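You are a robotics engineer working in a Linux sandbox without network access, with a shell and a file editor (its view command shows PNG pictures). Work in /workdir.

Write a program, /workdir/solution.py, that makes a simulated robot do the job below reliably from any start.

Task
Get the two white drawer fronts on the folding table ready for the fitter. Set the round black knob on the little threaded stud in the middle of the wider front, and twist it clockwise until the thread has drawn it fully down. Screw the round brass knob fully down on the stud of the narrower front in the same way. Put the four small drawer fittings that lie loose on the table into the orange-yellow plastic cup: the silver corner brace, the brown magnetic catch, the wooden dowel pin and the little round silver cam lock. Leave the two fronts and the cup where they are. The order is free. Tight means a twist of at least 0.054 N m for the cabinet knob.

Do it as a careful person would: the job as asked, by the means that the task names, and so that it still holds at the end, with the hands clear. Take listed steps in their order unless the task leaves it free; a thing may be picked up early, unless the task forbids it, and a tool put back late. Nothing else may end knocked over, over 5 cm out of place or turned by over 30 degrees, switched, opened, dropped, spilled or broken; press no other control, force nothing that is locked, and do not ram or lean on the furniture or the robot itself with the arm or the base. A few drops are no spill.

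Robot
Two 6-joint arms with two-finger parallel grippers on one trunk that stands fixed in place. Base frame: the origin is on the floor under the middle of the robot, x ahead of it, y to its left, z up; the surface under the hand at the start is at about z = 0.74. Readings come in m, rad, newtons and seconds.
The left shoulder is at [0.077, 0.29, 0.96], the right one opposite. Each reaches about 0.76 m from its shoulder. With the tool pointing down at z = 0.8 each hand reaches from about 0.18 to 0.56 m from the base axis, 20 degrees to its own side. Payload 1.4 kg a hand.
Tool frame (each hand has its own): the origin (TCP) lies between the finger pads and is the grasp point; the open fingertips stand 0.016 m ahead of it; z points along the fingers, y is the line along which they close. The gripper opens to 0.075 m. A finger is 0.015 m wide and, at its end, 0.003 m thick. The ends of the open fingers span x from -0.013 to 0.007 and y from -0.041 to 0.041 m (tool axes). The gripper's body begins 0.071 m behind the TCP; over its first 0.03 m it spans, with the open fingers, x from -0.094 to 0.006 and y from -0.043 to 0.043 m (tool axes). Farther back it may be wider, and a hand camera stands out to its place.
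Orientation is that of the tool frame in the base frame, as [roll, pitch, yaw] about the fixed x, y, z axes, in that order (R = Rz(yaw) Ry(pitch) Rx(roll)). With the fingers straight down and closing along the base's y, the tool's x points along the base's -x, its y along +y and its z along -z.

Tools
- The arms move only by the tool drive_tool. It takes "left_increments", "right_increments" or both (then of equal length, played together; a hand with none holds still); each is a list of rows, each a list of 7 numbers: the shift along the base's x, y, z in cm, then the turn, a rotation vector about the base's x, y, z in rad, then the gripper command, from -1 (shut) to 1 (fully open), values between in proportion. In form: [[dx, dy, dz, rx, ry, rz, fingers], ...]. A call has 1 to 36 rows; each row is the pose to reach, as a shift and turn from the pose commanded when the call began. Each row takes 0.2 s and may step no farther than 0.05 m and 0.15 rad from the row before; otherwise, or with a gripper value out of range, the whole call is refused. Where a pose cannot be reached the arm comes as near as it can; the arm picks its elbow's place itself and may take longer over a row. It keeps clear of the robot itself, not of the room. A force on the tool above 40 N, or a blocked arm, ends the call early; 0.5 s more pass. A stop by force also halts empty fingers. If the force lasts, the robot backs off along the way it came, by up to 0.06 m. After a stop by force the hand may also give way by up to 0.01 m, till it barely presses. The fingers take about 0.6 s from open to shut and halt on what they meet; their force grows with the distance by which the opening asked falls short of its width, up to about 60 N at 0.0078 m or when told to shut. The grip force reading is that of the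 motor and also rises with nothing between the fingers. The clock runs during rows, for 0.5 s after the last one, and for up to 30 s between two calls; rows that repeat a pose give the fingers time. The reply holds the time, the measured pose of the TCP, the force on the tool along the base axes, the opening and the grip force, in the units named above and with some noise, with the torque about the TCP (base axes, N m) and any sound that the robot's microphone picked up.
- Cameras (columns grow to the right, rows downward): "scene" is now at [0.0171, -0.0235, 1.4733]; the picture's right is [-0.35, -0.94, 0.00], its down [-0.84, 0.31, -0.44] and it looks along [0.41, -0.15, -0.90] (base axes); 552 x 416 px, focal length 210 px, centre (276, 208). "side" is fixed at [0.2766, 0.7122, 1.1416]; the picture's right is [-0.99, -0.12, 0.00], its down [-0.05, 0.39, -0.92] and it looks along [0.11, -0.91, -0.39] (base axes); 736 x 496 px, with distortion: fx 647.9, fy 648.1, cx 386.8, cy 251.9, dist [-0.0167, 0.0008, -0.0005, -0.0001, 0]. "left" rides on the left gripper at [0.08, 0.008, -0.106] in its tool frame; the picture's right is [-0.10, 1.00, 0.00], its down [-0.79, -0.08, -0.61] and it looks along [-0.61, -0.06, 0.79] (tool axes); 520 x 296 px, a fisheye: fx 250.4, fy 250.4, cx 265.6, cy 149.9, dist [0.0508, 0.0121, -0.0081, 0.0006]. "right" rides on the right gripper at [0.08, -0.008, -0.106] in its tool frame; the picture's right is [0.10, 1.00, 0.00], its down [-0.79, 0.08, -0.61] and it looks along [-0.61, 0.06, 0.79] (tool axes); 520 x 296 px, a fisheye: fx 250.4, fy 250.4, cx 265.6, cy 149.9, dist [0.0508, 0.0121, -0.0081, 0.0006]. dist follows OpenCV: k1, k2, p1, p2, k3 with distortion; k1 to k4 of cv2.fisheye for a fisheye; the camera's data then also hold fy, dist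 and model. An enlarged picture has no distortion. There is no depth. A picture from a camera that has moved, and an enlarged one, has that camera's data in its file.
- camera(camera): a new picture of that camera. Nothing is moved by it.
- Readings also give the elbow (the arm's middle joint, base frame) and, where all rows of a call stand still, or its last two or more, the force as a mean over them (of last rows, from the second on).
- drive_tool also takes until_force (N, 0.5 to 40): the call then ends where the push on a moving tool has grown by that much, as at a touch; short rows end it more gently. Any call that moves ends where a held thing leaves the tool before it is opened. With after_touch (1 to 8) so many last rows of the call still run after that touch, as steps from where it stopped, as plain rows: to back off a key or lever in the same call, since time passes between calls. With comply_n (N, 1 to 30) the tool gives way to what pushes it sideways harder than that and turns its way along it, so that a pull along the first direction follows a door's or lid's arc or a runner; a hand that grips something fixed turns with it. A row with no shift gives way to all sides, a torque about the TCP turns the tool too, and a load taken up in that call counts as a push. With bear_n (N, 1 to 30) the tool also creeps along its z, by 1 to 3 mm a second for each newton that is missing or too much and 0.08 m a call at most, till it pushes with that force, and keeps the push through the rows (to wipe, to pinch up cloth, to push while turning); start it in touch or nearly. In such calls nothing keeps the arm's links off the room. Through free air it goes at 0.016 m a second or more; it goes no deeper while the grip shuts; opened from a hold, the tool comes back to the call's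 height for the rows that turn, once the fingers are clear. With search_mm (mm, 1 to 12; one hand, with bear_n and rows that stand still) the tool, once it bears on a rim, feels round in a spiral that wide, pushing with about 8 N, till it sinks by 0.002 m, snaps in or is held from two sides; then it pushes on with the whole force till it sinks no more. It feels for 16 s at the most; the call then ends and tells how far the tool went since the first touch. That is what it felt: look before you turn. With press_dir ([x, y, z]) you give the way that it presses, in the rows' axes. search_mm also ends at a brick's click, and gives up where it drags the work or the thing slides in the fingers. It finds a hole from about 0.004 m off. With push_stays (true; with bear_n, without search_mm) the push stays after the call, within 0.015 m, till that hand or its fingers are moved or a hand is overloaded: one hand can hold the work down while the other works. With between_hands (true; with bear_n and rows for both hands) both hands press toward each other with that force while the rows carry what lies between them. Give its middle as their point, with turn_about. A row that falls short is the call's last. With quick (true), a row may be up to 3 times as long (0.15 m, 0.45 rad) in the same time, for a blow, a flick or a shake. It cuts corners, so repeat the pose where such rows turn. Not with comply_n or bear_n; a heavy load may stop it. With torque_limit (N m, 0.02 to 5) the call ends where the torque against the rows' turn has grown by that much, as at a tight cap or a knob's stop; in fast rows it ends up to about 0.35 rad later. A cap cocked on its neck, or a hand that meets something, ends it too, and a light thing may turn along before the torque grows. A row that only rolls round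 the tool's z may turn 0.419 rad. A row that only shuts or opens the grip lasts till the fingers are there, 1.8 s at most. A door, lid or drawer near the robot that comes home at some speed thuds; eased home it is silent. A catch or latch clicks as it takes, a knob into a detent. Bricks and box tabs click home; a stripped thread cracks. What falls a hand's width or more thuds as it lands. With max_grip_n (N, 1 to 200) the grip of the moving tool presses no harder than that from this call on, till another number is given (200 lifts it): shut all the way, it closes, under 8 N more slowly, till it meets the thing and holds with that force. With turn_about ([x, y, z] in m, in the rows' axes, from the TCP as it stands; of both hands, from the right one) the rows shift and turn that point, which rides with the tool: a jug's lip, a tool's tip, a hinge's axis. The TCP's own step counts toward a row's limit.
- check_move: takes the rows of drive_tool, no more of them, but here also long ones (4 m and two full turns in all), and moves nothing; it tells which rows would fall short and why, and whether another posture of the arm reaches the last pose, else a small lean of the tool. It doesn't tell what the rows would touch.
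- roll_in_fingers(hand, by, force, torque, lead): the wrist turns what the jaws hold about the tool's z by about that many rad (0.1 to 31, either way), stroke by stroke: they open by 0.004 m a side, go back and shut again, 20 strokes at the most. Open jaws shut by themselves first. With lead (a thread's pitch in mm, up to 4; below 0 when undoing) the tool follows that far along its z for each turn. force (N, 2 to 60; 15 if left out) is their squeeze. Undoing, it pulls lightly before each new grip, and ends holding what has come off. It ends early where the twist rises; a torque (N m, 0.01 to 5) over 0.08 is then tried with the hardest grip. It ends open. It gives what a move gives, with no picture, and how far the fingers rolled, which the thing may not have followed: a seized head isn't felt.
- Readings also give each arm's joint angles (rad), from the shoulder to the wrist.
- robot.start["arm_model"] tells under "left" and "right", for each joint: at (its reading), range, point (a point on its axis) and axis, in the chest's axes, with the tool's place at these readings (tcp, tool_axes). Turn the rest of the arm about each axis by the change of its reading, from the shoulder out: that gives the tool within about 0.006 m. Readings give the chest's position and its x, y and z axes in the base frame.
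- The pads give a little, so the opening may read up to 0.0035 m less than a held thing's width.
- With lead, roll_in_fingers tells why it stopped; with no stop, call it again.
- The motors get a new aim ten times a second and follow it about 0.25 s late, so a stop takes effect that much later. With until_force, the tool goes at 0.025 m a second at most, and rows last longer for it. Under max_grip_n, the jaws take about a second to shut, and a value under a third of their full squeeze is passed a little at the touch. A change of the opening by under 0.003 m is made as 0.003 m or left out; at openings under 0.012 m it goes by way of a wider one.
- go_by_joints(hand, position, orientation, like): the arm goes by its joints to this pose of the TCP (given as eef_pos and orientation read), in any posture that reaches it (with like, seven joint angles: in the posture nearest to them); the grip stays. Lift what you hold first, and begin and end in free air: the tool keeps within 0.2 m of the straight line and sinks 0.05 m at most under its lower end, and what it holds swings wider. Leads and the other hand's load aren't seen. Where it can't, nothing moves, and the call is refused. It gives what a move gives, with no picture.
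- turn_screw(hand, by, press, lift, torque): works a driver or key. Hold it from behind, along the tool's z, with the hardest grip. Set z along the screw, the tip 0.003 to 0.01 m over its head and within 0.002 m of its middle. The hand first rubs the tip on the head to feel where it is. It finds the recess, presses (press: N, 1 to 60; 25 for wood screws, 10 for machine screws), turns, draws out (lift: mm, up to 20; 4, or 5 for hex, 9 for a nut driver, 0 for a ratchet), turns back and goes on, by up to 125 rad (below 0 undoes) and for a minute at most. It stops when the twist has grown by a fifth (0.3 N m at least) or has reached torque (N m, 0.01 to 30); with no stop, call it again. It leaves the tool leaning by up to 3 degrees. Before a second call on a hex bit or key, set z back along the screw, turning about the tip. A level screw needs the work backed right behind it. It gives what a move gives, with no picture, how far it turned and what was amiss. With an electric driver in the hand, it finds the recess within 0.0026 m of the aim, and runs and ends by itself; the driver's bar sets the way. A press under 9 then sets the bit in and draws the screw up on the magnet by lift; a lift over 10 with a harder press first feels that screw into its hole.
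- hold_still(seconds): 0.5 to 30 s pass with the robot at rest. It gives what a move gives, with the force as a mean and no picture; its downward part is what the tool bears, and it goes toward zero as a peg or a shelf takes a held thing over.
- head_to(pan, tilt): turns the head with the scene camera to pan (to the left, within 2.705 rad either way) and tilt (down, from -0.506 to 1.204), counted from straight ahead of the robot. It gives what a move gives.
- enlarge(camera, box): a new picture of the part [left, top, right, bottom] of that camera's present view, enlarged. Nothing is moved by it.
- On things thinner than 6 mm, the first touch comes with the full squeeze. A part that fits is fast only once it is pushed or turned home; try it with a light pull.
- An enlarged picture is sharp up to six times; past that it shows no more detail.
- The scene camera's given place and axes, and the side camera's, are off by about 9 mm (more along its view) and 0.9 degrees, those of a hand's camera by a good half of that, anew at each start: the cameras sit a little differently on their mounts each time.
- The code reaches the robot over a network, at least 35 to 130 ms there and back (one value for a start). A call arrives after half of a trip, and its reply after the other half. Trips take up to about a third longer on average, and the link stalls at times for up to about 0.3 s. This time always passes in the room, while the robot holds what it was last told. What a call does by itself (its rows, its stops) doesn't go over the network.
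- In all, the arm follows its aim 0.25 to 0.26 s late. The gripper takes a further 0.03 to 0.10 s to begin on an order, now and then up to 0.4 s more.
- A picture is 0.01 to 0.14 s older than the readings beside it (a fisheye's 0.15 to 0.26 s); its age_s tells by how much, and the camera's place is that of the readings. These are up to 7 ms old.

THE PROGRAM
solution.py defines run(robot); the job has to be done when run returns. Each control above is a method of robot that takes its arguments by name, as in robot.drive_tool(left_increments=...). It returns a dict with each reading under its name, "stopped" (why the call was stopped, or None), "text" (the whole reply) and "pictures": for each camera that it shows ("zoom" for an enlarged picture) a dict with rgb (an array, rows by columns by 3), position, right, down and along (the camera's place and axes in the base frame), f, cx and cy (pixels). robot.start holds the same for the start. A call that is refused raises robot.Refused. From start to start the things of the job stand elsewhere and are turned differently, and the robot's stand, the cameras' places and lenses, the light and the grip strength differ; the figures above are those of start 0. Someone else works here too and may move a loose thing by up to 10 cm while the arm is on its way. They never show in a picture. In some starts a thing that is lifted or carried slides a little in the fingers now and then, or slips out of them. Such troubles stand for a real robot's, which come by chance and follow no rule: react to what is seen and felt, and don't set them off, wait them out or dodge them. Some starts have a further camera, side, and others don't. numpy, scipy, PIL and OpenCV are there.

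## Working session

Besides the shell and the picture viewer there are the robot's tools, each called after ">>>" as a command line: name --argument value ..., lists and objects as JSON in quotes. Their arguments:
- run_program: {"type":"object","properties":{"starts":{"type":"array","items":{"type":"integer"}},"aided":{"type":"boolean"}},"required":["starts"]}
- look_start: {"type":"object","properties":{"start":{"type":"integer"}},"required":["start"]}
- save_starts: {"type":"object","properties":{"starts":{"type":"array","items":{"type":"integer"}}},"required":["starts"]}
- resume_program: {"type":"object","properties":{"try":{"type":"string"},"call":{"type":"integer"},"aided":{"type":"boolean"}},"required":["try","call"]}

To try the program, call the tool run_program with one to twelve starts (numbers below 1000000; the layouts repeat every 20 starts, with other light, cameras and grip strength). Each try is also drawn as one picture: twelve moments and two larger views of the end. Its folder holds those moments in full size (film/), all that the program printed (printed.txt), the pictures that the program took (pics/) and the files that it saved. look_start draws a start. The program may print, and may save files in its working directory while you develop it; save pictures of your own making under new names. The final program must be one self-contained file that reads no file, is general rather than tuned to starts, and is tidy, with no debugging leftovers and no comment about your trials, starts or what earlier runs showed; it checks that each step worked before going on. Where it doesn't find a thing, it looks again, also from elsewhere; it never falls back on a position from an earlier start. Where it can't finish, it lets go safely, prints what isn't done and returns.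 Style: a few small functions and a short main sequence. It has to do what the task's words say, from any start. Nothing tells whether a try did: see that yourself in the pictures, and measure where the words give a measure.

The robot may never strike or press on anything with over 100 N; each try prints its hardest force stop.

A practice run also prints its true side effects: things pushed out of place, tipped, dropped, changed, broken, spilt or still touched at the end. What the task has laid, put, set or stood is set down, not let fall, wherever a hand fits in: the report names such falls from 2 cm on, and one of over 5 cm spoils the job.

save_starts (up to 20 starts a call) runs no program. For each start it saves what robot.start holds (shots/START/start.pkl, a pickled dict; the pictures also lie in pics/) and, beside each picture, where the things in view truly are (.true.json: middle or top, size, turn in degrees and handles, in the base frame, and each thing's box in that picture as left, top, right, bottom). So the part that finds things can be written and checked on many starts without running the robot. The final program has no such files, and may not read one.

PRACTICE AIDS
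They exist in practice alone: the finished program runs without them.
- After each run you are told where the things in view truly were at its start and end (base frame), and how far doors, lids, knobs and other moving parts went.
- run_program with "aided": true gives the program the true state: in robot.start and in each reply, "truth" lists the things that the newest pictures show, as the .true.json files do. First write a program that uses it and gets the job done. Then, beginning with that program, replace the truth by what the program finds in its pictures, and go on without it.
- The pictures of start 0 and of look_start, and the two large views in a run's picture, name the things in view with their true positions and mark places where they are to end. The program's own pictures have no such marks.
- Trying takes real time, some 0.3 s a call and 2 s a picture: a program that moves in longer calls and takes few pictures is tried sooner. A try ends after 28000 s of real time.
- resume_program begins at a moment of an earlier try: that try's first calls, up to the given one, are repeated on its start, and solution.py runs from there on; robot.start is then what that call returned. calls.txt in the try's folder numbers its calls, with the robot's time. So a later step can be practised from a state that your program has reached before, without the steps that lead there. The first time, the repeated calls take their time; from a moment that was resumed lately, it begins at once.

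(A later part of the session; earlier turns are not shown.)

>>> run_program --starts '[41,43,44,46,47,50,51,52,53,54,56,59]' --aided true

```text
start 41: the program ran to its end; ended at 1158 s after 670 calls; force stops 0; side effects: corner brace was let fall 2 cm into its place; picture: runs/011_start41/film.png
truly, at the start (base frame, m): deep drawer front middle [0.46, -0.11, 0.749], turned 90.0 degrees; small drawer front middle [0.45, 0.19, 0.749], turned 90.0 degrees; corner brace middle [0.59, -0.15, 0.746], turned 0.0 degrees; parts cup middle [0.61, 0.04, 0.77], turned 0.0 degrees; magnetic catch middle [0.59, -0.08, 0.746], turned 0.0 degrees; dowel pin middle [0.58, 0.16, 0.745], turned 0.0 degrees; cam lock middle [0.58, 0.23, 0.746], turned 0.0 degrees; cabinet knob middle [0.32, 0.13, 0.754], turned 0.0 degrees; cabinet knob middle [0.32, -0.05, 0.754], turned 0.0 degrees; sash brush middle [0.541, -0.65, 0.748], turned 0.0 degrees
truly, at the end (base frame, m): deep drawer front middle [0.458, -0.108, 0.749], turned 87.0 degrees; small drawer front middle [0.448, 0.191, 0.749], turned 90.0 degrees; corner brace middle [0.627, 0.049, 0.763], turned 27.0 degrees; parts cup middle [0.611, 0.04, 0.77], turned 0.0 degrees; magnetic catch middle [0.614, 0.048, 0.75], turned 20.0 degrees; dowel pin middle [0.618, 0.031, 0.749], turned 26.0 degrees; cam lock middle [0.632, 0.02, 0.752], turned -1.0 degrees; cabinet knob middle [0.441, 0.199, 0.773], turned 169.0 degrees; sash brush middle [0.541, -0.65, 0.748], turned 0.0 degrees
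truly, parts that move: left nail slides from 0 (shut) to 26 (open) mm: 0 at the start, 0 to 0 on the way, 0 at the end; heat pump remote power button slides from 0 (shut) to 3 (open) mm: -0 at the start, -0 to -0 on the way, -0 at the end; heat pump remote warmer button slides from 0 (shut) to 3 (open) mm: -0 at the start, -0 to -0 on the way, -0 at the end; heat pump remote cooler button slides from 0 (shut) to 3 (open) mm: -0 at the start, -0 to -0 on the way, -0 at the end
brass knob: the knob is not on its stud
brass knob: the knob is not on its stud
brass knob: the knob is not on its stud
brass knob: the knob is not on its stud
brass knob: the knob is not on its stud
Not done: brass knob.

start 43: the program ran to its end; ended at 794 s after 431 calls; force stops 0; side effects: none; picture: runs/011_start43/film.png
truly, at the start (base frame, m): deep drawer front middle [0.41, -0.16, 0.749], turned 90.0 degrees; small drawer front middle [0.4, 0.14, 0.749], turned 90.0 degrees; corner brace middle [0.54, -0.2, 0.746], turned 0.0 degrees; parts cup middle [0.56, -0.01, 0.77], turned 0.0 degrees; magnetic catch middle [0.54, -0.13, 0.746], turned 0.0 degrees; dowel pin middle [0.53, 0.11, 0.745], turned 0.0 degrees; cam lock middle [0.53, 0.18, 0.746], turned 0.0 degrees; cabinet knob middle [0.27, -0.1, 0.754], turned 0.0 degrees; cabinet knob middle [0.27, 0.08, 0.754], turned 0.0 degrees
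truly, at the end (base frame, m): deep drawer front middle [0.41, -0.16, 0.749], turned 88.0 degrees; small drawer front middle [0.401, 0.14, 0.749], turned 85.0 degrees; corner brace middle [0.561, -0.024, 0.757], turned 37.0 degrees; parts cup middle [0.564, -0.007, 0.77], turned -1.0 degrees; magnetic catch middle [0.573, 0.007, 0.757], turned 25.0 degrees; dowel pin middle [0.562, -0.006, 0.749], turned -38.0 degrees; cam lock middle [0.593, -0.012, 0.751], turned -131.0 degrees; cabinet knob middle [0.401, 0.14, 0.774], turned 119.0 degrees; sash brush middle [0.491, -0.7, 0.748], turned 0.0 degrees; cabinet knob middle [0.41, -0.16, 0.774], turned 80.0 degrees
truly, parts that move: heat pump remote power button slides from 0 (shut) to 3 (open) mm: -0 at the start, -0 to -0 on the way, -0 at the end; heat pump remote warmer button slides from 0 (shut) to 3 (open) mm: -0 at the start, -0 to -0 on the way, -0 at the end; heat pump remote cooler button slides from 0 (shut) to 3 (open) mm: -0 at the start, -0 to -0 on the way, -0 at the end; left nail slides from 0 (shut) to 26 (open) mm: 0 at the start, 0 to 0 on the way, 0 at the end
Done.

start 44: the program ran to its end; ended at 838 s after 449 calls; force stops 0; side effects: none; picture: runs/011_start44/film.png
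truly, at the start (base frame, m): deep drawer front middle [0.46, -0.26, 0.749], turned 90.0 degrees; small drawer front middle [0.45, 0.04, 0.749], turned 90.0 degrees; corner brace middle [0.59, -0.3, 0.746], turned 0.0 degrees; parts cup middle [0.61, -0.11, 0.77], turned 0.0 degrees; magnetic catch middle [0.59, -0.23, 0.746], turned 0.0 degrees; dowel pin middle [0.58, 0.01, 0.745], turned 0.0 degrees; cam lock middle [0.58, 0.08, 0.746], turned 0.0 degrees; cabinet knob middle [0.32, -0.2, 0.754], turned 0.0 degrees; cabinet knob middle [0.32, -0.02, 0.754], turned 0.0 degrees
truly, at the end (base frame, m): deep drawer front middle [0.46, -0.259, 0.749], turned 87.0 degrees; small drawer front middle [0.444, 0.043, 0.749], turned 89.0 degrees; corner brace middle [0.624, -0.102, 0.759], turned 1.0 degrees; parts cup middle [0.61, -0.108, 0.77], turned 0.0 degrees; magnetic catch middle [0.608, -0.087, 0.752], turned 14.0 degrees; dowel pin middle [0.616, -0.121, 0.749], turned 3.0 degrees; cam lock middle [0.609, -0.104, 0.751], turned 4.0 degrees; cabinet knob middle [0.46, -0.259, 0.774], turned 83.0 degrees
truly, parts that move: left nail slides from 0 (shut) to 26 (open) mm: 0 at the start, 0 to 0 on the way, 0 at the end; middle nail slides from 0 (shut) to 26 (open) mm: 0 at the start, 0 to 0 on the way, 0 at the end; heat pump remote power button slides from 0 (shut) to 3 (open) mm: -0 at the start, -0 to -0 on the way, -0 at the end; right nail slides from 0 (shut) to 26 (open) mm: 0 at the start, 0 to 0 on the way, 0 at the end; heat pump remote warmer button slides from 0 (shut) to 3 (open) mm: -0 at the start, -0 to -0 on the way, -0 at the end; heat pump remote cooler button slides from 0 (shut) to 3 (open) mm: -0 at the start, -0 to -0 on the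 way, -0 at the end
Done.

start 46: the program ran to its end; ended at 967 s after 529 calls; force stops 0; side effects: none; picture: runs/011_start46/film.png
truly, at the start (base frame, m): deep drawer front middle [0.41, -0.16, 0.749], turned 90.0 degrees; small drawer front middle [0.4, 0.14, 0.749], turned 90.0 degrees; corner brace middle [0.54, -0.2, 0.746], turned 0.0 degrees; parts cup middle [0.56, -0.01, 0.77], turned 0.0 degrees; magnetic catch middle [0.54, -0.13, 0.746], turned 0.0 degrees; dowel pin middle [0.53, 0.11, 0.745], turned 0.0 degrees; cam lock middle [0.53, 0.18, 0.746], turned 0.0 degrees; cabinet knob middle [0.27, -0.1, 0.754], turned 0.0 degrees; cabinet knob middle [0.27, 0.08, 0.754], turned 0.0 degrees
truly, at the end (base frame, m): deep drawer front middle [0.407, -0.159, 0.749], turned 88.0 degrees; small drawer front middle [0.431, 0.225, 0.749], turned 86.0 degrees; corner brace middle [0.571, 0.005, 0.763], turned 27.0 degrees; parts cup middle [0.561, -0.01, 0.77], turned 0.0 degrees; magnetic catch middle [0.56, 0.006, 0.75], turned 23.0 degrees; dowel pin middle [0.555, -0.029, 0.749], turned -5.0 degrees; cam lock middle [0.582, -0.015, 0.752], turned 152.0 degrees; cabinet knob middle [0.431, 0.225, 0.774], turned 133.0 degrees; cabinet knob middle [0.407, -0.159, 0.774], turned 81.0 degrees; sash brush middle [0.491, -0.7, 0.748], turned 0.0 degrees
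truly, parts that move: heat pump remote power button slides from 0 (shut) to 3 (open) mm: -0 at the start, -0 to -0 on the way, -0 at the end; heat pump remote warmer button slides from 0 (shut) to 3 (open) mm: -0 at the start, -0 to -0 on the way, -0 at the end; heat pump remote cooler button slides from 0 (shut) to 3 (open) mm: -0 at the start, -0 to -0 on the way, -0 at the end; left nail slides from 0 (shut) to 26 (open) mm: 0 at the start, 0 to 0 on the way, 0 at the end
dowel: the front's edges are not where they were
cam lock: the cam lock is not where it was
Done.

start 47: the program ran to its end; ended at 1136 s after 599 calls; force stops 0; side effects: none; picture: runs/011_start47/film.png
truly, at the start (base frame, m): deep drawer front middle [0.41, -0.26, 0.749], turned 90.0 degrees; small drawer front middle [0.4, 0.04, 0.749], turned 90.0 degrees; corner brace middle [0.54, -0.3, 0.746], turned 0.0 degrees; parts cup middle [0.56, -0.11, 0.77], turned 0.0 degrees; magnetic catch middle [0.54, -0.23, 0.746], turned 0.0 degrees; dowel pin middle [0.53, 0.01, 0.745], turned 0.0 degrees; cam lock middle [0.53, 0.08, 0.746], turned 0.0 degrees; cabinet knob middle [0.27, -0.02, 0.754], turned 0.0 degrees; cabinet knob middle [0.27, -0.2, 0.754], turned 0.0 degrees
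truly, at the end (base frame, m): deep drawer front middle [0.41, -0.259, 0.749], turned 87.0 degrees; small drawer front middle [0.401, 0.04, 0.749], turned 85.0 degrees; corner brace middle [0.561, -0.107, 0.766], turned 21.0 degrees; parts cup middle [0.56, -0.11, 0.77], turned 0.0 degrees; magnetic catch middle [0.566, -0.112, 0.752], turned 18.0 degrees; dowel pin middle [0.556, -0.089, 0.749], turned -2.0 degrees; cam lock middle [0.58, -0.131, 0.752], turned 56.0 degrees; cabinet knob middle [0.41, -0.259, 0.774], turned 81.0 degrees
truly, parts that move: heat pump remote power button slides from 0 (shut) to 3 (open) mm: -0 at the start, -0 to -0 on the way, -0 at the end; heat pump remote warmer button slides from 0 (shut) to 3 (open) mm: -0 at the start, -0 to -0 on the way, -0 at the end; heat pump remote cooler button slides from 0 (shut) to 3 (open) mm: -0 at the start, -0 to -0 on the way, -0 at the end
cam lock: the hand does not get into the cup
catch: the catch is not where it was
brass knob: the front is not where it was
Done.

start 50: the program ran to its end; ended at 909 s after 500 calls; force stops 0; side effects: none; picture: runs/011_start50/film.png
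truly, at the start (base frame, m): deep drawer front middle [0.41, -0.21, 0.749], turned 90.0 degrees; small drawer front middle [0.4, 0.09, 0.749], turned 90.0 degrees; corner brace middle [0.54, -0.25, 0.746], turned 0.0 degrees; parts cup middle [0.56, -0.06, 0.77], turned 0.0 degrees; magnetic catch middle [0.54, -0.18, 0.746], turned 0.0 degrees; dowel pin middle [0.53, 0.06, 0.745], turned 0.0 degrees; cam lock middle [0.53, 0.13, 0.746], turned 0.0 degrees; cabinet knob middle [0.27, 0.03, 0.754], turned 0.0 degrees; cabinet knob middle [0.27, -0.15, 0.754], turned 0.0 degrees
truly, at the end (base frame, m): deep drawer front middle [0.41, -0.21, 0.749], turned 88.0 degrees; small drawer front middle [0.395, 0.094, 0.749], turned 87.0 degrees; corner brace middle [0.566, -0.055, 0.77], turned 24.0 degrees; parts cup middle [0.56, -0.06, 0.77], turned 0.0 degrees; magnetic catch middle [0.572, -0.049, 0.755], turned 17.0 degrees; dowel pin middle [0.564, -0.074, 0.748], turned -47.0 degrees; cam lock middle [0.584, -0.076, 0.752], turned -73.0 degrees; cabinet knob middle [0.41, -0.21, 0.774], turned 78.0 degrees; claw hammer middle [0.62, -0.466, 0.754], turned 12.0 degrees; sash brush middle [0.491, -0.75, 0.748], turned 0.0 degrees; cabinet knob middle [0.395, 0.094, 0.774], turned 121.0 degrees
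truly, parts that move: heat pump remote power button slides from 0 (shut) to 3 (open) mm: -0 at the start, -0 to -0 on the way, -0 at the end; heat pump remote warmer button slides from 0 (shut) to 3 (open) mm: -0 at the start, -0 to -0 on the way, -0 at the end; heat pump remote cooler button slides from 0 (shut) to 3 (open) mm: -0 at the start, -0 to -0 on the way, -0 at the end
brass knob: the hand has touched nothing
Done.

start 51: the program ran to its end; ended at 1228 s after 680 calls; force stops 0; side effects: none; picture: runs/011_start51/film.png
truly, at the start (base frame, m): deep drawer front middle [0.51, -0.11, 0.749], turned 90.0 degrees; small drawer front middle [0.5, 0.19, 0.749], turned 90.0 degrees; corner brace middle [0.64, -0.15, 0.746], turned 0.0 degrees; parts cup middle [0.66, 0.04, 0.77], turned 0.0 degrees; magnetic catch middle [0.64, -0.08, 0.746], turned 0.0 degrees; dowel pin middle [0.63, 0.16, 0.745], turned 0.0 degrees; cam lock middle [0.63, 0.23, 0.746], turned 0.0 degrees; cabinet knob middle [0.37, 0.13, 0.754], turned 0.0 degrees; cabinet knob middle [0.37, -0.05, 0.754], turned 0.0 degrees
truly, at the end (base frame, m): deep drawer front middle [0.502, -0.114, 0.749], turned 88.0 degrees; small drawer front middle [0.492, 0.195, 0.749], turned 90.0 degrees; corner brace middle [0.656, 0.065, 0.752], turned 2.0 degrees; parts cup middle [0.65, 0.056, 0.77], turned 4.0 degrees; magnetic catch middle [0.653, 0.065, 0.768], turned 64.0 degrees; dowel pin middle [0.632, 0.038, 0.748], turned -49.0 degrees; cam lock middle [0.67, 0.038, 0.75], turned -21.0 degrees; cabinet knob middle [0.492, 0.195, 0.774], turned 117.0 degrees
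truly, parts that move: left nail slides from 0 (shut) to 26 (open) mm: 0 at the start, 0 to 0 on the way, 0 at the end; heat pump remote power button slides from 0 (shut) to 3 (open) mm: -0 at the start, -0 to -0 on the way, -0 at the end; heat pump remote warmer button slides from 0 (shut) to 3 (open) mm: -0 at the start, -0 to -0 on the way, -0 at the end; heat pump remote cooler button slides from 0 (shut) to 3 (open) mm: -0 at the start, -0 to -0 on the way, -0 at the end
catch: the catch is not where it was
catch: out of reach
Done.

start 52: the program ran to its end; ended at 848 s after 448 calls; force stops 0; side effects: magnetic catch was let fall 2 cm into its place; picture: runs/011_start52/film.png
truly, at the start (base frame, m): deep drawer front middle [0.51, -0.11, 0.749], turned 90.0 degrees; small drawer front middle [0.5, 0.19, 0.749], turned 90.0 degrees; corner brace middle [0.64, -0.15, 0.746], turned 0.0 degrees; parts cup middle [0.66, 0.04, 0.77], turned 0.0 degrees; magnetic catch middle [0.64, -0.08, 0.746], turned 0.0 degrees; dowel pin middle [0.63, 0.16, 0.745], turned 0.0 degrees; cam lock middle [0.63, 0.23, 0.746], turned 0.0 degrees; cabinet knob middle [0.37, 0.13, 0.754], turned 0.0 degrees; cabinet knob middle [0.37, -0.05, 0.754], turned 0.0 degrees
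truly, at the end (base frame, m): deep drawer front middle [0.506, -0.112, 0.749], turned 88.0 degrees; small drawer front middle [0.501, 0.193, 0.749], turned 88.0 degrees; corner brace middle [0.674, 0.052, 0.765], turned 24.0 degrees; parts cup middle [0.657, 0.042, 0.77], turned 1.0 degrees; magnetic catch middle [0.646, 0.047, 0.752], turned 35.0 degrees; dowel pin middle [0.67, 0.032, 0.749], turned -22.0 degrees; cam lock middle [0.683, 0.051, 0.75], turned -49.0 degrees; cabinet knob middle [0.501, 0.193, 0.774], turned 116.0 degrees
truly, parts that move: middle nail slides from 0 (shut) to 26 (open) mm: 0 at the start, 0 to 0 on the way, 0 at the end; left nail slides from 0 (shut) to 26 (open) mm: 0 at the start, 0 to 0 on the way, 0 at the end; heat pump remote power button slides from 0 (shut) to 3 (open) mm: -0 at the start, -0 to -0 on the way, -0 at the end; heat pump remote warmer button slides from 0 (shut) to 3 (open) mm: -0 at the start, -0 to -0 on the way, -0 at the end; heat pump remote cooler button slides from 0 (shut) to 3 (open) mm: -0 at the start, -0 to -0 on the way, -0 at the end
Done.

start 53: the program ran to its end; ended at 784 s after 427 calls; force stops 0; side effects: none; picture: runs/011_start53/film.png
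truly, at the start (base frame, m): deep drawer front middle [0.46, -0.21, 0.749], turned 90.0 degrees; small drawer front middle [0.45, 0.09, 0.749], turned 90.0 degrees; corner brace middle [0.59, -0.25, 0.746], turned 0.0 degrees; parts cup middle [0.61, -0.06, 0.77], turned 0.0 degrees; magnetic catch middle [0.59, -0.18, 0.746], turned 0.0 degrees; dowel pin middle [0.58, 0.06, 0.745], turned 0.0 degrees; cam lock middle [0.58, 0.13, 0.746], turned 0.0 degrees; cabinet knob middle [0.32, 0.03, 0.754], turned 0.0 degrees; cabinet knob middle [0.32, -0.15, 0.754], turned 0.0 degrees
truly, at the end (base frame, m): deep drawer front middle [0.459, -0.208, 0.749], turned 89.0 degrees; small drawer front middle [0.454, 0.095, 0.749], turned 86.0 degrees; corner brace middle [0.615, -0.062, 0.762], turned 18.0 degrees; parts cup middle [0.611, -0.061, 0.77], turned 0.0 degrees; magnetic catch middle [0.611, -0.046, 0.75], turned 2.0 degrees; dowel pin middle [0.614, -0.067, 0.749], turned 0.0 degrees; cam lock middle [0.611, -0.082, 0.752], turned 139.0 degrees; cabinet knob middle [0.459, -0.208, 0.774], turned 84.0 degrees
truly, parts that move: heat pump remote warmer button slides from 0 (shut) to 3 (open) mm: -0 at the start, -0 to -0 on the way, -0 at the end; heat pump remote power button slides from 0 (shut) to 3 (open) mm: -0 at the start, -0 to -0 on the way, -0 at the end
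Done.

start 54: the program ran to its end; ended at 822 s after 462 calls; force stops 0; side effects: none; picture: runs/011_start54/film.png
truly, at the start (base frame, m): deep drawer front middle [0.46, -0.26, 0.749], turned 90.0 degrees; small drawer front middle [0.45, 0.04, 0.749], turned 90.0 degrees; corner brace middle [0.59, -0.3, 0.746], turned 0.0 degrees; parts cup middle [0.61, -0.11, 0.77], turned 0.0 degrees; magnetic catch middle [0.59, -0.23, 0.746], turned 0.0 degrees; dowel pin middle [0.58, 0.01, 0.745], turned 0.0 degrees; cam lock middle [0.58, 0.08, 0.746], turned 0.0 degrees; cabinet knob middle [0.32, -0.2, 0.754], turned 0.0 degrees; cabinet knob middle [0.32, -0.02, 0.754], turned 0.0 degrees
truly, at the end (base frame, m): deep drawer front middle [0.46, -0.259, 0.749], turned 89.0 degrees; small drawer front middle [0.454, 0.041, 0.749], turned 87.0 degrees; corner brace middle [0.605, -0.102, 0.76], turned 13.0 degrees; parts cup middle [0.605, -0.103, 0.77], turned 3.0 degrees; magnetic catch middle [0.604, -0.08, 0.752], turned 5.0 degrees; dowel pin middle [0.611, -0.102, 0.749], turned 24.0 degrees; cam lock middle [0.635, -0.107, 0.75], turned -19.0 degrees; cabinet knob middle [0.46, -0.259, 0.774], turned 87.0 degrees
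truly, parts that move: middle nail slides from 0 (shut) to 26 (open) mm: 0 at the start, 0 to 0 on the way, 0 at the end; heat pump remote power button slides from 0 (shut) to 3 (open) mm: -0 at the start, -0 to -0 on the way, -0 at the end; heat pump remote warmer button slides from 0 (shut) to 3 (open) mm: -0 at the start, -0 to -0 on the way, -0 at the end
Done.

start 56: the program ran to its end; ended at 1058 s after 672 calls; force stops 0; side effects: none; picture: runs/011_start56/film.png
truly, at the start (base frame, m): deep drawer front middle [0.36, -0.26, 0.749], turned 90.0 degrees; small drawer front middle [0.35, 0.04, 0.749], turned 90.0 degrees; corner brace middle [0.49, -0.3, 0.746], turned 0.0 degrees; parts cup middle [0.51, -0.11, 0.77], turned 0.0 degrees; magnetic catch middle [0.49, -0.23, 0.746], turned 0.0 degrees; dowel pin middle [0.48, 0.01, 0.745], turned 0.0 degrees; cam lock middle [0.48, 0.08, 0.746], turned 0.0 degrees; cabinet knob middle [0.22, -0.02, 0.754], turned 0.0 degrees; cabinet knob middle [0.22, -0.2, 0.754], turned 0.0 degrees
truly, at the end (base frame, m): deep drawer front middle [0.361, -0.259, 0.749], turned 88.0 degrees; small drawer front middle [0.351, 0.043, 0.749], turned 85.0 degrees; corner brace middle [0.512, -0.108, 0.773], turned 26.0 degrees; parts cup middle [0.51, -0.11, 0.77], turned 0.0 degrees; magnetic catch middle [0.513, -0.108, 0.76], turned 27.0 degrees; dowel pin middle [0.521, -0.118, 0.749], turned -43.0 degrees; cam lock middle [0.53, -0.126, 0.76], turned -15.0 degrees; cabinet knob middle [0.361, -0.259, 0.774], turned 77.0 degrees; claw hammer middle [0.57, -0.516, 0.754], turned 12.0 degrees; sash brush middle [0.441, -0.8, 0.748], turned 0.0 degrees
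truly, parts that move: left nail slides from 0 (shut) to 26 (open) mm: 0 at the start, 0 to 0 on the way, 0 at the end; middle nail slides from 0 (shut) to 26 (open) mm: 0 at the start, 0 to 0 on the way, 0 at the end; heat pump remote power button slides from 0 (shut) to 3 (open) mm: -0 at the start, -0 to -0 on the way, -0 at the end; heat pump remote warmer button slides from 0 (shut) to 3 (open) mm: -0 at the start, -0 to -0 on the way, -0 at the end; heat pump remote cooler button slides from 0 (shut) to 3 (open) mm: -0 at the start, -0 to -0 on the way, -0 at the end; right nail slides from 0 (shut) to 26 (open) mm: 0 at the start, 0 to 0 on the way, 0 at the end
catch: the catch is not where it was
dowel: the dowel is not where it was
Done.

start 59: the program ran to its end; ended at 1474 s after 790 calls; force stops 0; side effects: none; picture: runs/011_start59/film.png
truly, at the start (base frame, m): deep drawer front middle [0.36, -0.26, 0.749], turned 90.0 degrees; small drawer front middle [0.35, 0.04, 0.749], turned 90.0 degrees; corner brace middle [0.49, -0.3, 0.746], turned 0.0 degrees; parts cup middle [0.51, -0.11, 0.77], turned 0.0 degrees; magnetic catch middle [0.49, -0.23, 0.746], turned 0.0 degrees; dowel pin middle [0.48, 0.01, 0.745], turned 0.0 degrees; cam lock middle [0.48, 0.08, 0.746], turned 0.0 degrees; cabinet knob middle [0.22, -0.02, 0.754], turned 0.0 degrees; cabinet knob middle [0.22, -0.2, 0.754], turned 0.0 degrees
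truly, at the end (base frame, m): deep drawer front middle [0.36, -0.26, 0.749], turned 90.0 degrees; small drawer front middle [0.352, 0.051, 0.749], turned 89.0 degrees; corner brace middle [0.515, -0.108, 0.773], turned 23.0 degrees; parts cup middle [0.511, -0.11, 0.77], turned 0.0 degrees; magnetic catch middle [0.515, -0.105, 0.76], turned 22.0 degrees; dowel pin middle [0.525, -0.12, 0.749], turned -44.0 degrees; cam lock middle [0.536, -0.131, 0.76], turned -16.0 degrees; cabinet knob middle [0.22, -0.2, 0.754], turned 0.0 degrees; claw hammer middle [0.57, -0.516, 0.754], turned 12.0 degrees; sash brush middle [0.441, -0.8, 0.748], turned 0.0 degrees
truly, parts that move: heat pump remote warmer button slides from 0 (shut) to 3 (open) mm: -0 at the start, -0 to -0 on the way, -0 at the end; heat pump remote cooler button slides from 0 (shut) to 3 (open) mm: -0 at the start, -0 to -0 on the way, -0 at the end
black knob: the black knob is not where it was
black knob: the black knob is not where it was
black knob: the black knob is not where it was
survey: the front is not where it was
black knob: the black knob is not where it was
Not done: black knob.
```

```bash
cd /workdir; grep -n -E "gap|TROUBLE|to turn|stroke|fine|turned|pressed" runs/011_start41/dev.txt | cut -c1-230 | head -60
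```

```text
141:  pressed # 244 [('deep d', [0.46, -0.111, 0.749], 90.0, 0, 0.74), ('cabine', [0.46, -0.111, 0.782], 84.0, 0, 0.767)]
142:  pressed # 244 t 409.2 tcp [ 450.5 -115.4  796.2] z [0.  0.2] j6 -1.669 F [-2.1 -0.9  4.9] T [0.08 0.03 0.06] w 0.0307 21.8
143:  turned # 248 [('deep d', [0.461, -0.11, 0.749], 90.0, 0, 0.74), ('cabine', [0.461, -0.11, 0.78], -117.0, 0, 0.765)]
144:  turned # 248 t 420.6 tcp [ 451.4 -116.6  793.8] z [-0.2 -0.2] j6 1.634 F [0.3 0.2 0.3] T [ 0.08 -0.13  0.03] w 0.0307 21.5
149:  gap 6.6 foot [ 449.9 -114.   765.9] front [ 450.5 -114.   740.4] 89.8 # 255 [('deep d', [0.461, -0.11, 0.749], 90.0, 0, 0.74), ('cabine', [0.461, -0.11, 0.78], -117.0, 0, 0.765)]
150:  to turn 9.07 10.31
151:  stroke 3.55 # 264 t 464.3 tcp [ 450.2 -115.2  790.4] z [ 1.1 -0.7] j6 1.681 F [1.8 0.6 1.5] T [-0.04 -0.02  0.04] w 0.0309 21.9
156:  gap 4.2 foot [ 449.2 -113.6  763.9] front [ 449.6 -114.   740.7] 89.9 # 271 [('deep d', [0.46, -0.11, 0.749], 90.0, 0, 0.74), ('cabine', [0.46, -0.11, 0.777], 40.0, 0, 0.763)]
157:  to turn 5.51 6.54
158:  stroke 3.56 # 280 t 506.2 tcp [ 451.2 -115.7  789.4] z [ 0.6 -0.7] j6 1.679 F [ 4.9  2.8 -0.8] T [-0.14  0.11  0.07] w 0.0311 22.0
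163:  gap 2.1 foot [ 449.4 -112.5  761.3] front [ 449.9 -112.6  740.2] 89.8 # 287 [('deep d', [0.46, -0.109, 0.749], 90.0, 0, 0.74), ('cabine', [0.46, -0.109, 0.775], -164.0, 0, 0.761)]
164:  to turn 1.96 3.23
165:  stroke 1.80 # 295 t 542.0 tcp [ 450.  -114.2  789.6] z [0.5 0.3] j6 0.023 F [-1.7 -1.5  2.5] T [-0.01 -0.03  0.15] w 0.0309 22.0
170:    fine 0.06 along -0.1 T [0.   0.06 0.16] F [3.9 2.  1.1] # 300 [('deep d', [0.459, -0.109, 0.749], 90.0, 0, 0.74), ('cabine', [0.459, -0.109, 0.774], 90.0, 0, 0.759)]
173:    fine 0.11 along -0.1 T [-0.01  0.05  0.18] F [3.5 1.3 0.2] # 303 [('deep d', [0.459, -0.109, 0.749], 90.0, 0, 0.74), ('cabine', [0.459, -0.109, 0.774], 87.0, 0, 0.759)]
176:    fine 0.17 along -0.1 T [0.   0.06 0.2 ] F [ 5.5  3.  -0.1] # 306 [('deep d', [0.459, -0.109, 0.749], 90.0, 0, 0.74), ('cabine', [0.459, -0.109, 0.774], 84.0, 0, 0.759)]
179:    fine 0.21 along 2.0 T [-0.11  0.02  0.36] F [ 5.9  2.6 -0.2] # 309 [('deep d', [0.458, -0.109, 0.749], 88.0, 0, 0.74), ('cabine', [0.458, -0.109, 0.774], 82.0, 0, 0.759)]
184:  gap 1.0 foot [ 447.7 -113.3  760.5] front [ 447.9 -114.9  740.5] 86.9 # 315 [('deep d', [0.458, -0.108, 0.749], 87.0, 0, 0.74), ('cabine', [0.458, -0.108, 0.774], 81.0, 0, 0.759)]
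211:  pressed # 367 [('small ', [0.448, 0.191, 0.749], 90.0, 0, 0.74), ('cabine', [0.45, 0.19, 0.775], 118.0, 4, 0.759)]
212:  pressed # 367 t 647.7 tcp [443.1 188.8 789.7] z [-1. -5.] j6 1.681 F [-1.  -0.2  1.6] T [-0.01  0.04 -0.02] w 0.0309 20.5
213:  turned # 371 [('small ', [0.448, 0.191, 0.749], 90.0, 0, 0.74), ('cabine', [0.448, 0.194, 0.774], -82.0, 4, 0.758)]
214:  turned # 371 t 659.1 tcp [440.3 185.2 788.5] z [3.3 5.1] j6 -1.517 F [ 4.  -1.9 -1. ] T [ 0.05 -0.02  0.02] w 0.0309 21.0
219:  gap -1.3 foot [438.  191.4 757.6] front [439.9 185.1 740. ] 89.7 # 378 [('small ', [0.448, 0.191, 0.749], 90.0, 0, 0.74), ('cabine', [0.446, 0.195, 0.773], -82.0, 0, 0.759)]
220:  to turn 9.07 -2.1
221:  stroke 0.00 # 385 t 685.1 tcp [437.5 191.3 784.8] z [-0.2  0.1] j6 1.731 F [-1.  -0.4  2.8] T [ 0.06 -0.01  0.04] w 0.0307 21.2
226:    fine 0.06 along 0.0 T [ 0.02 -0.01  0.02] F [-3.6  0.5  2.9] # 390 [('small ', [0.448, 0.191, 0.749], 90.0, 0, 0.74), ('cabine', [0.444, 0.194, 0.774], -86.0, 1, 0.759)]
229:    fine 0.12 along -0.0 T [ 0.04 -0.08  0.03] F [-4.8 -0.5  2. ] # 393 [('small ', [0.448, 0.191, 0.749], 90.0, 0, 0.74), ('cabine', [0.444, 0.194, 0.774], -90.0, 0, 0.759)]
232:    fine 0.18 along 0.0 T [ 0.02 -0.03  0.03] F [-4.1 -0.1  1.7] # 396 [('small ', [0.448, 0.191, 0.749], 90.0, 0, 0.74), ('cabine', [0.443, 0.194, 0.774], -93.0, 0, 0.759)]
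235:    fine 0.24 along 0.0 T [ 0.02 -0.02  0.04] F [-4.3  0.   1.4] # 399 [('small ', [0.448, 0.191, 0.749], 90.0, 0, 0.74), ('cabine', [0.443, 0.195, 0.774], -96.0, 1, 0.759)]
238:    fine 0.30 along 0.2 T [-0.07 -0.01  0.04] F [-3.5  1.7  1.2] # 402 [('small ', [0.448, 0.191, 0.749], 90.0, 0, 0.74), ('cabine', [0.443, 0.195, 0.774], -100.0, 1, 0.759)]
241:    fine 0.35 along 0.2 T [ 0.04 -0.04  0.02] F [-4.6  0.6  1.8] # 405 [('small ', [0.448, 0.191, 0.749], 90.0, 0, 0.74), ('cabine', [0.443, 0.195, 0.774], -103.0, 1, 0.759)]
244:    fine 0.41 along 0.3 T [-0.04 -0.04  0.07] F [-5.1  1.4  1. ] # 408 [('small ', [0.448, 0.191, 0.749], 90.0, 0, 0.74), ('cabine', [0.443, 0.196, 0.774], -106.0, 1, 0.759)]
247:    fine 0.47 along 0.3 T [-0.03  0.03  0.  ] F [-2.2  1.6  2.4] # 411 [('small ', [0.448, 0.191, 0.749], 90.0, 0, 0.74), ('cabine', [0.443, 0.196, 0.774], -110.0, 1, 0.759)]
250:    fine 0.53 along 0.3 T [0.   0.   0.06] F [-1.6  1.3  1.4] # 414 [('small ', [0.448, 0.191, 0.749], 90.0, 0, 0.74), ('cabine', [0.444, 0.197, 0.774], -113.0, 1, 0.759)]
253:    fine 0.59 along 0.4 T [-0.04  0.    0.04] F [-0.7 -0.1  2.4] # 417 [('small ', [0.448, 0.191, 0.749], 90.0, 0, 0.74), ('cabine', [0.444, 0.197, 0.774], -116.0, 1, 0.759)]
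256:    fine 0.65 along 0.3 T [-0.06 -0.02  0.05] F [-4.8  0.9  1.6] # 420 [('small ', [0.448, 0.191, 0.749], 90.0, 0, 0.74), ('cabine', [0.444, 0.198, 0.774], -120.0, 1, 0.759)]
259:    fine 0.71 along -0.7 T [-0.07 -0.06  0.06] F [-3.2  1.2  2.2] # 423 [('small ', [0.448, 0.191, 0.749], 90.0, 0, 0.74), ('cabine', [0.444, 0.198, 0.774], -123.0, 1, 0.759)]
262:    fine 0.77 along -0.7 T [-0.06 -0.03  0.04] F [-4.1  0.4  1. ] # 426 [('small ', [0.448, 0.191, 0.749], 90.0, 0, 0.74), ('cabine', [0.444, 0.198, 0.774], -127.0, 1, 0.759)]
265:    fine 0.83 along -0.8 T [ 0.   -0.09  0.06] F [-5.   1.1  2.2] # 429 [('small ', [0.448, 0.191, 0.749], 90.0, 0, 0.74), ('cabine', [0.444, 0.199, 0.774], -130.0, 1, 0.759)]
268:    fine 0.89 along -0.8 T [ 0.01 -0.02  0.02] F [-5.6  1.6  1.3] # 432 [('small ', [0.448, 0.191, 0.749], 90.0, 0, 0.74), ('cabine', [0.444, 0.199, 0.774], -134.0, 1, 0.759)]
271:    fine 0.94 along -1.0 T [-0.02 -0.03  0.05] F [-5.   1.4  2.5] # 435 [('small ', [0.448, 0.191, 0.749], 90.0, 0, 0.74), ('cabine', [0.444, 0.199, 0.774], -137.0, 1, 0.759)]
276:  gap -1.7 foot [435.9 197.3 757.1] front [439.9 190.9 739.8] 89.7 # 442 [('small ', [0.448, 0.191, 0.749], 90.0, 0, 0.74), ('cabine', [0.444, 0.199, 0.773], -137.0, 0, 0.759)]
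277:  to turn -1.54 -2.69
278:  stroke 0.00 # 449 t 746.2 tcp [434.6 198.6 785.1] z [-0.3 -0.1] j6 1.73 F [-2.4  0.   2.8] T [ 0.09 -0.04  0.02] w 0.0307 21.5
283:    fine 0.05 along 0.0 T [ 0.06 -0.05  0.05] F [-4.1 -0.3  3. ] # 454 [('small ', [0.448, 0.191, 0.749], 90.0, 0, 0.74), ('cabine', [0.442, 0.198, 0.774], -140.0, 2, 0.759)]
286:    fine 0.12 along 0.1 T [ 0.01 -0.03  0.05] F [-3.6 -0.3  1. ] # 457 [('small ', [0.448, 0.191, 0.749], 90.0, 0, 0.74), ('cabine', [0.442, 0.198, 0.774], -143.0, 2, 0.759)]
289:    fine 0.18 along 0.1 T [ 0.01 -0.03  0.06] F [-5.2 -0.1  1.5] # 460 [('small ', [0.448, 0.191, 0.749], 90.0, 0, 0.74), ('cabine', [0.442, 0.198, 0.774], -147.0, 2, 0.759)]
292:    fine 0.24 along 0.1 T [-0.03 -0.05  0.03] F [-4.5  0.6  1.9] # 463 [('small ', [0.448, 0.191, 0.749], 90.0, 0, 0.74), ('cabine', [0.442, 0.198, 0.774], -151.0, 2, 0.759)]
295:    fine 0.29 along 0.0 T [ 0.03 -0.03  0.06] F [-4.3  0.2  2.4] # 466 [('small ', [0.448, 0.191, 0.749], 90.0, 0, 0.74), ('cabine', [0.442, 0.198, 0.774], -154.0, 2, 0.759)]
298:    fine 0.36 along 0.1 T [-0.03 -0.05  0.03] F [-4.5  0.4  1.7] # 469 [('small ', [0.448, 0.191, 0.749], 90.0, 0, 0.74), ('cabine', [0.442, 0.198, 0.774], -157.0, 2, 0.759)]
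301:    fine 0.42 along 0.2 T [-0.06 -0.01  0.04] F [-5.2  0.1  1.3] # 472 [('small ', [0.448, 0.191, 0.749], 90.0, 0, 0.74), ('cabine', [0.443, 0.198, 0.774], -161.0, 2, 0.759)]
304:    fine 0.48 along 0.2 T [-0.1  -0.01  0.07] F [-3.2 -0.2  1.7] # 475 [('small ', [0.448, 0.191, 0.749], 90.0, 0, 0.74), ('cabine', [0.442, 0.198, 0.774], -164.0, 2, 0.759)]
307:    fine 0.54 along 0.3 T [-0.05 -0.06  0.06] F [-3.9  0.7  2.1] # 478 [('small ', [0.448, 0.191, 0.749], 90.0, 0, 0.74), ('cabine', [0.442, 0.199, 0.774], -167.0, 2, 0.759)]
310:    fine 0.59 along 0.2 T [-0.07 -0.05  0.05] F [-4.3  0.9  2.1] # 481 [('small ', [0.448, 0.191, 0.749], 90.0, 0, 0.74), ('cabine', [0.442, 0.199, 0.774], -170.0, 2, 0.759)]
313:    fine 0.65 along 0.2 T [-0.08 -0.05  0.05] F [-4.   1.3  2.1] # 484 [('small ', [0.448, 0.191, 0.749], 90.0, 0, 0.74), ('cabine', [0.442, 0.199, 0.774], -174.0, 2, 0.759)]
316:    fine 0.71 along -0.6 T [-0.03 -0.09  0.05] F [-4.7  0.7  1.7] # 487 [('small ', [0.448, 0.191, 0.749], 90.0, 0, 0.74), ('cabine', [0.442, 0.199, 0.774], -177.0, 2, 0.759)]
319:    fine 0.77 along -0.8 T [-0.01 -0.08  0.06] F [-5.2  1.3  1.5] # 490 [('small ', [0.448, 0.191, 0.749], 90.0, 0, 0.74), ('cabine', [0.442, 0.2, 0.774], 179.0, 2, 0.759)]
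322:    fine 0.84 along -0.8 T [-0.05 -0.05  0.04] F [-3.8  1.1  2.5] # 493 [('small ', [0.448, 0.191, 0.749], 90.0, 0, 0.74), ('cabine', [0.442, 0.2, 0.774], 175.0, 2, 0.759)]
325:    fine 0.89 along -0.3 T [-0.06 -0.03  0.07] F [-4.9  2.1  0.8] # 496 [('small ', [0.448, 0.191, 0.749], 90.0, 0, 0.74), ('cabine', [0.441, 0.2, 0.774], 172.0, 2, 0.758)]
328:    fine 0.95 along -0.2 T [-0.01 -0.05  0.05] F [-5.1  1.6  1.3] # 499 [('small ', [0.448, 0.191, 0.749], 90.0, 0, 0.74), ('cabine', [0.441, 0.2, 0.774], 169.0, 2, 0.759)]
```

```bash
cd /workdir && grep -n -E "black|TROUBLE|==|round" runs/011_start59/dev.txt | cut -c1-200 | tail -50
```

```text
382:  found black knob [(0.4, 218.0, -201.0, 740.0, 0.0), (0.27, 258.0, -366.0, 740.0, 0.0), (0.2, 212.0, -232.0, 740.0, 0.0)]
383:  found black knob [(0.28, 337.0, -99.0, 740.0, 0.0), (0.27, 332.0, -99.0, 740.0, 0.0), (0.21, 480.0, 194.0, 740.0, 0.0)]
386:  found black knob [(0.35, 213.0, -198.0, 740.0, 0.0), (0.27, 252.0, -366.0, 740.0, 0.0), (0.27, 252.0, -367.0, 740.0, 0.0)]
391:  found black knob [(0.25, 667.0, -415.0, 740.0, 0.0), (0.23, 423.0, -82.0, 740.0, 0.0), (0.23, 423.0, -82.0, 740.0, 0.0)]
392:  found black knob [(0.39, 432.0, -540.0, 740.0, 0.0), (0.36, 432.0, -537.0, 740.0, 0.0), (0.32, 220.0, -206.0, 740.0, 0.0)]
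393:  found black knob [(0.28, 219.0, -200.0, 740.0, 0.0), (0.28, 220.0, -200.0, 740.0, 0.0), (0.21, 154.0, 64.0, 740.0, 0.0)]
394:  found black knob [(0.25, 416.0, -104.0, 740.0, 0.0), (0.21, 425.0, -51.0, 740.0, 0.0), (0.21, 651.0, 56.0, 740.0, 0.0)]
395:  found black knob [(0.38, 218.0, -200.0, 740.0, 0.0), (0.38, 218.0, -200.0, 740.0, 0.0), (0.3, 258.0, -365.0, 740.0, 0.0)]
396:  found black knob [(0.29, 329.0, -99.0, 759.0, 0.0), (0.28, 334.0, -100.0, 759.0, 0.0), (0.27, 482.0, 193.0, 740.0, 0.0)]
399:  found black knob [(0.35, 425.0, -546.0, 740.0, 0.0), (0.34, 218.0, -199.0, 740.0, 0.0), (0.28, 329.0, -100.0, 759.0, 0.0)]
404:  found black knob [(0.29, 666.0, -413.0, 740.0, 0.0), (0.22, 424.0, -83.0, 740.0, 0.0), (0.2, 424.0, -87.0, 740.0, 0.0)]
405:  found black knob [(0.35, 425.0, -520.0, 740.0, 0.0), (0.34, 425.0, -519.0, 740.0, 0.0), (0.33, 219.0, -206.0, 740.0, 0.0)]
406:  found black knob [(0.24, 220.0, -200.0, 740.0, 0.0), (0.23, 219.0, -200.0, 740.0, 0.0), (0.21, 153.0, 67.0, 740.0, 0.0)]
407:  found black knob [(0.26, 461.0, -152.0, 740.0, 0.0), (0.2, 649.0, 56.0, 740.0, 0.0), (0.19, 424.0, 15.0, 740.0, 0.0)]
408:  found black knob [(0.39, 218.0, -200.0, 740.0, 0.0), (0.27, 258.0, -367.0, 740.0, 0.0), (0.17, 211.0, -232.0, 740.0, 0.0)]
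409:  found black knob [(0.28, 352.0, -100.0, 759.0, 0.0), (0.28, 352.0, -100.0, 759.0, 0.0), (0.23, 488.0, 194.0, 740.0, 0.0)]
412:  found black knob [(0.37, 219.0, -200.0, 740.0, 0.0), (0.31, 338.0, -104.0, 740.0, 0.0), (0.26, 253.0, -362.0, 740.0, 0.0)]
417:  found black knob [(0.29, 665.0, -410.0, 740.0, 0.0), (0.25, 424.0, -83.0, 740.0, 0.0), (0.25, 424.0, -83.0, 740.0, 0.0)]
418:  found black knob [(0.36, 434.0, -539.0, 740.0, 0.0), (0.36, 433.0, -540.0, 740.0, 0.0), (0.33, 220.0, -206.0, 740.0, 0.0)]
419:  found black knob [(0.27, 297.0, -79.0, 759.0, 0.0), (0.27, 298.0, -79.0, 759.0, 0.0), (0.18, 430.0, -72.0, 740.0, 0.0)]
420:  found black knob [(0.24, 460.0, -149.0, 740.0, 0.0), (0.23, 372.0, -104.0, 740.0, 0.0), (0.23, 372.0, -105.0, 740.0, 0.0)]
421:  found black knob [(0.41, 218.0, -200.0, 740.0, 0.0), (0.24, 258.0, -337.0, 740.0, 0.0), (0.17, 211.0, -231.0, 740.0, 0.0)]
422:  found black knob [(0.28, 343.0, -99.0, 740.0, 0.0), (0.26, 332.0, -99.0, 740.0, 0.0), (0.2, 488.0, 196.0, 740.0, 0.0)]
425:  found black knob [(0.36, 219.0, -200.0, 740.0, 0.0), (0.29, 346.0, -103.0, 740.0, 0.0), (0.28, 252.0, -364.0, 740.0, 0.0)]
430:  found black knob [(0.29, 667.0, -413.0, 740.0, 0.0), (0.21, 424.0, -80.0, 740.0, 0.0), (0.21, 423.0, -80.0, 740.0, 0.0)]
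431:  found black knob [(0.38, 432.0, -539.0, 740.0, 0.0), (0.37, 434.0, -542.0, 740.0, 0.0), (0.3, 220.0, -206.0, 740.0, 0.0)]
432:  found black knob [(0.25, 296.0, -79.0, 759.0, 0.0), (0.23, 220.0, -199.0, 740.0, 0.0), (0.23, 154.0, 73.0, 740.0, 0.0)]
433:  found black knob [(0.25, 461.0, -151.0, 740.0, 0.0), (0.23, 363.0, -105.0, 740.0, 0.0), (0.22, 699.0, -19.0, 740.0, 0.0)]
434:  found black knob [(0.39, 218.0, -200.0, 740.0, 0.0), (0.27, 258.0, -365.0, 740.0, 0.0), (0.19, 374.0, -107.0, 740.0, 0.0)]
435:  found black knob [(0.24, 364.0, -99.0, 740.0, 0.0), (0.23, 365.0, -99.0, 740.0, 0.0), (0.22, 462.0, 198.0, 740.0, 0.0)]
438:  found black knob [(0.34, 214.0, -198.0, 740.0, 0.0), (0.27, 317.0, -98.0, 759.0, 0.0), (0.23, 254.0, -368.0, 740.0, 0.0)]
443:  found black knob [(0.25, 669.0, -410.0, 740.0, 0.0), (0.23, 424.0, -82.0, 740.0, 0.0)]
444:  found black knob [(0.37, 431.0, -535.0, 740.0, 0.0), (0.36, 432.0, -537.0, 740.0, 0.0), (0.31, 220.0, -206.0, 740.0, 0.0)]
445:  found black knob [(0.25, 220.0, -200.0, 740.0, 0.0), (0.24, 221.0, -200.0, 740.0, 0.0), (0.22, 154.0, 65.0, 740.0, 0.0)]
446:  found black knob [(0.2, 426.0, -51.0, 740.0, 0.0), (0.18, 649.0, 59.0, 740.0, 0.0), (0.17, 679.0, 38.0, 740.0, 0.0)]
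447:  found black knob [(0.4, 218.0, -200.0, 740.0, 0.0), (0.39, 218.0, -200.0, 740.0, 0.0), (0.3, 257.0, -366.0, 740.0, 0.0)]
448:  found black knob [(0.3, 346.0, -99.0, 759.0, 0.0), (0.3, 346.0, -99.0, 759.0, 0.0), (0.22, 472.0, 196.0, 740.0, 0.0)]
451:  found black knob [(0.36, 217.0, -198.0, 740.0, 0.0), (0.3, 425.0, -545.0, 740.0, 0.0), (0.3, 62.0, -414.0, 740.0, 0.0)]
456:  found black knob [(0.3, 668.0, -412.0, 740.0, 0.0), (0.26, 424.0, -83.0, 740.0, 0.0), (0.26, 424.0, -83.0, 740.0, 0.0)]
457:  found black knob [(0.37, 431.0, -537.0, 740.0, 0.0), (0.35, 432.0, -538.0, 740.0, 0.0), (0.33, 220.0, -206.0, 740.0, 0.0)]
458:  found black knob [(0.28, 221.0, -200.0, 740.0, 0.0), (0.28, 220.0, -200.0, 740.0, 0.0), (0.2, 359.0, -81.0, 759.0, 0.0)]
459:  found black knob [(0.28, 461.0, -153.0, 740.0, 0.0), (0.2, 424.0, -63.0, 740.0, 0.0), (0.19, 671.0, 43.0, 740.0, 0.0)]
460:  found black knob [(0.42, 218.0, -200.0, 740.0, 0.0), (0.28, 257.0, -366.0, 740.0, 0.0), (0.2, 258.0, -209.0, 740.0, 0.0)]
461:== black knob 770 4004 1442.8
463:   spot black knob 0.79 [-0.  2.] 0.0
464:   spot black knob 0.78 [0. 0.] 0.0
465:   round black knob [ 1.2  0.8 -2.4] [ 0.6 -0.3] 0.84
466:   spot black knob 0.04 [0.7 6.7] 0.0
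467:TROUBLE black knob the black knob is not where it was 784
468:END ['black knob'] 4064
```

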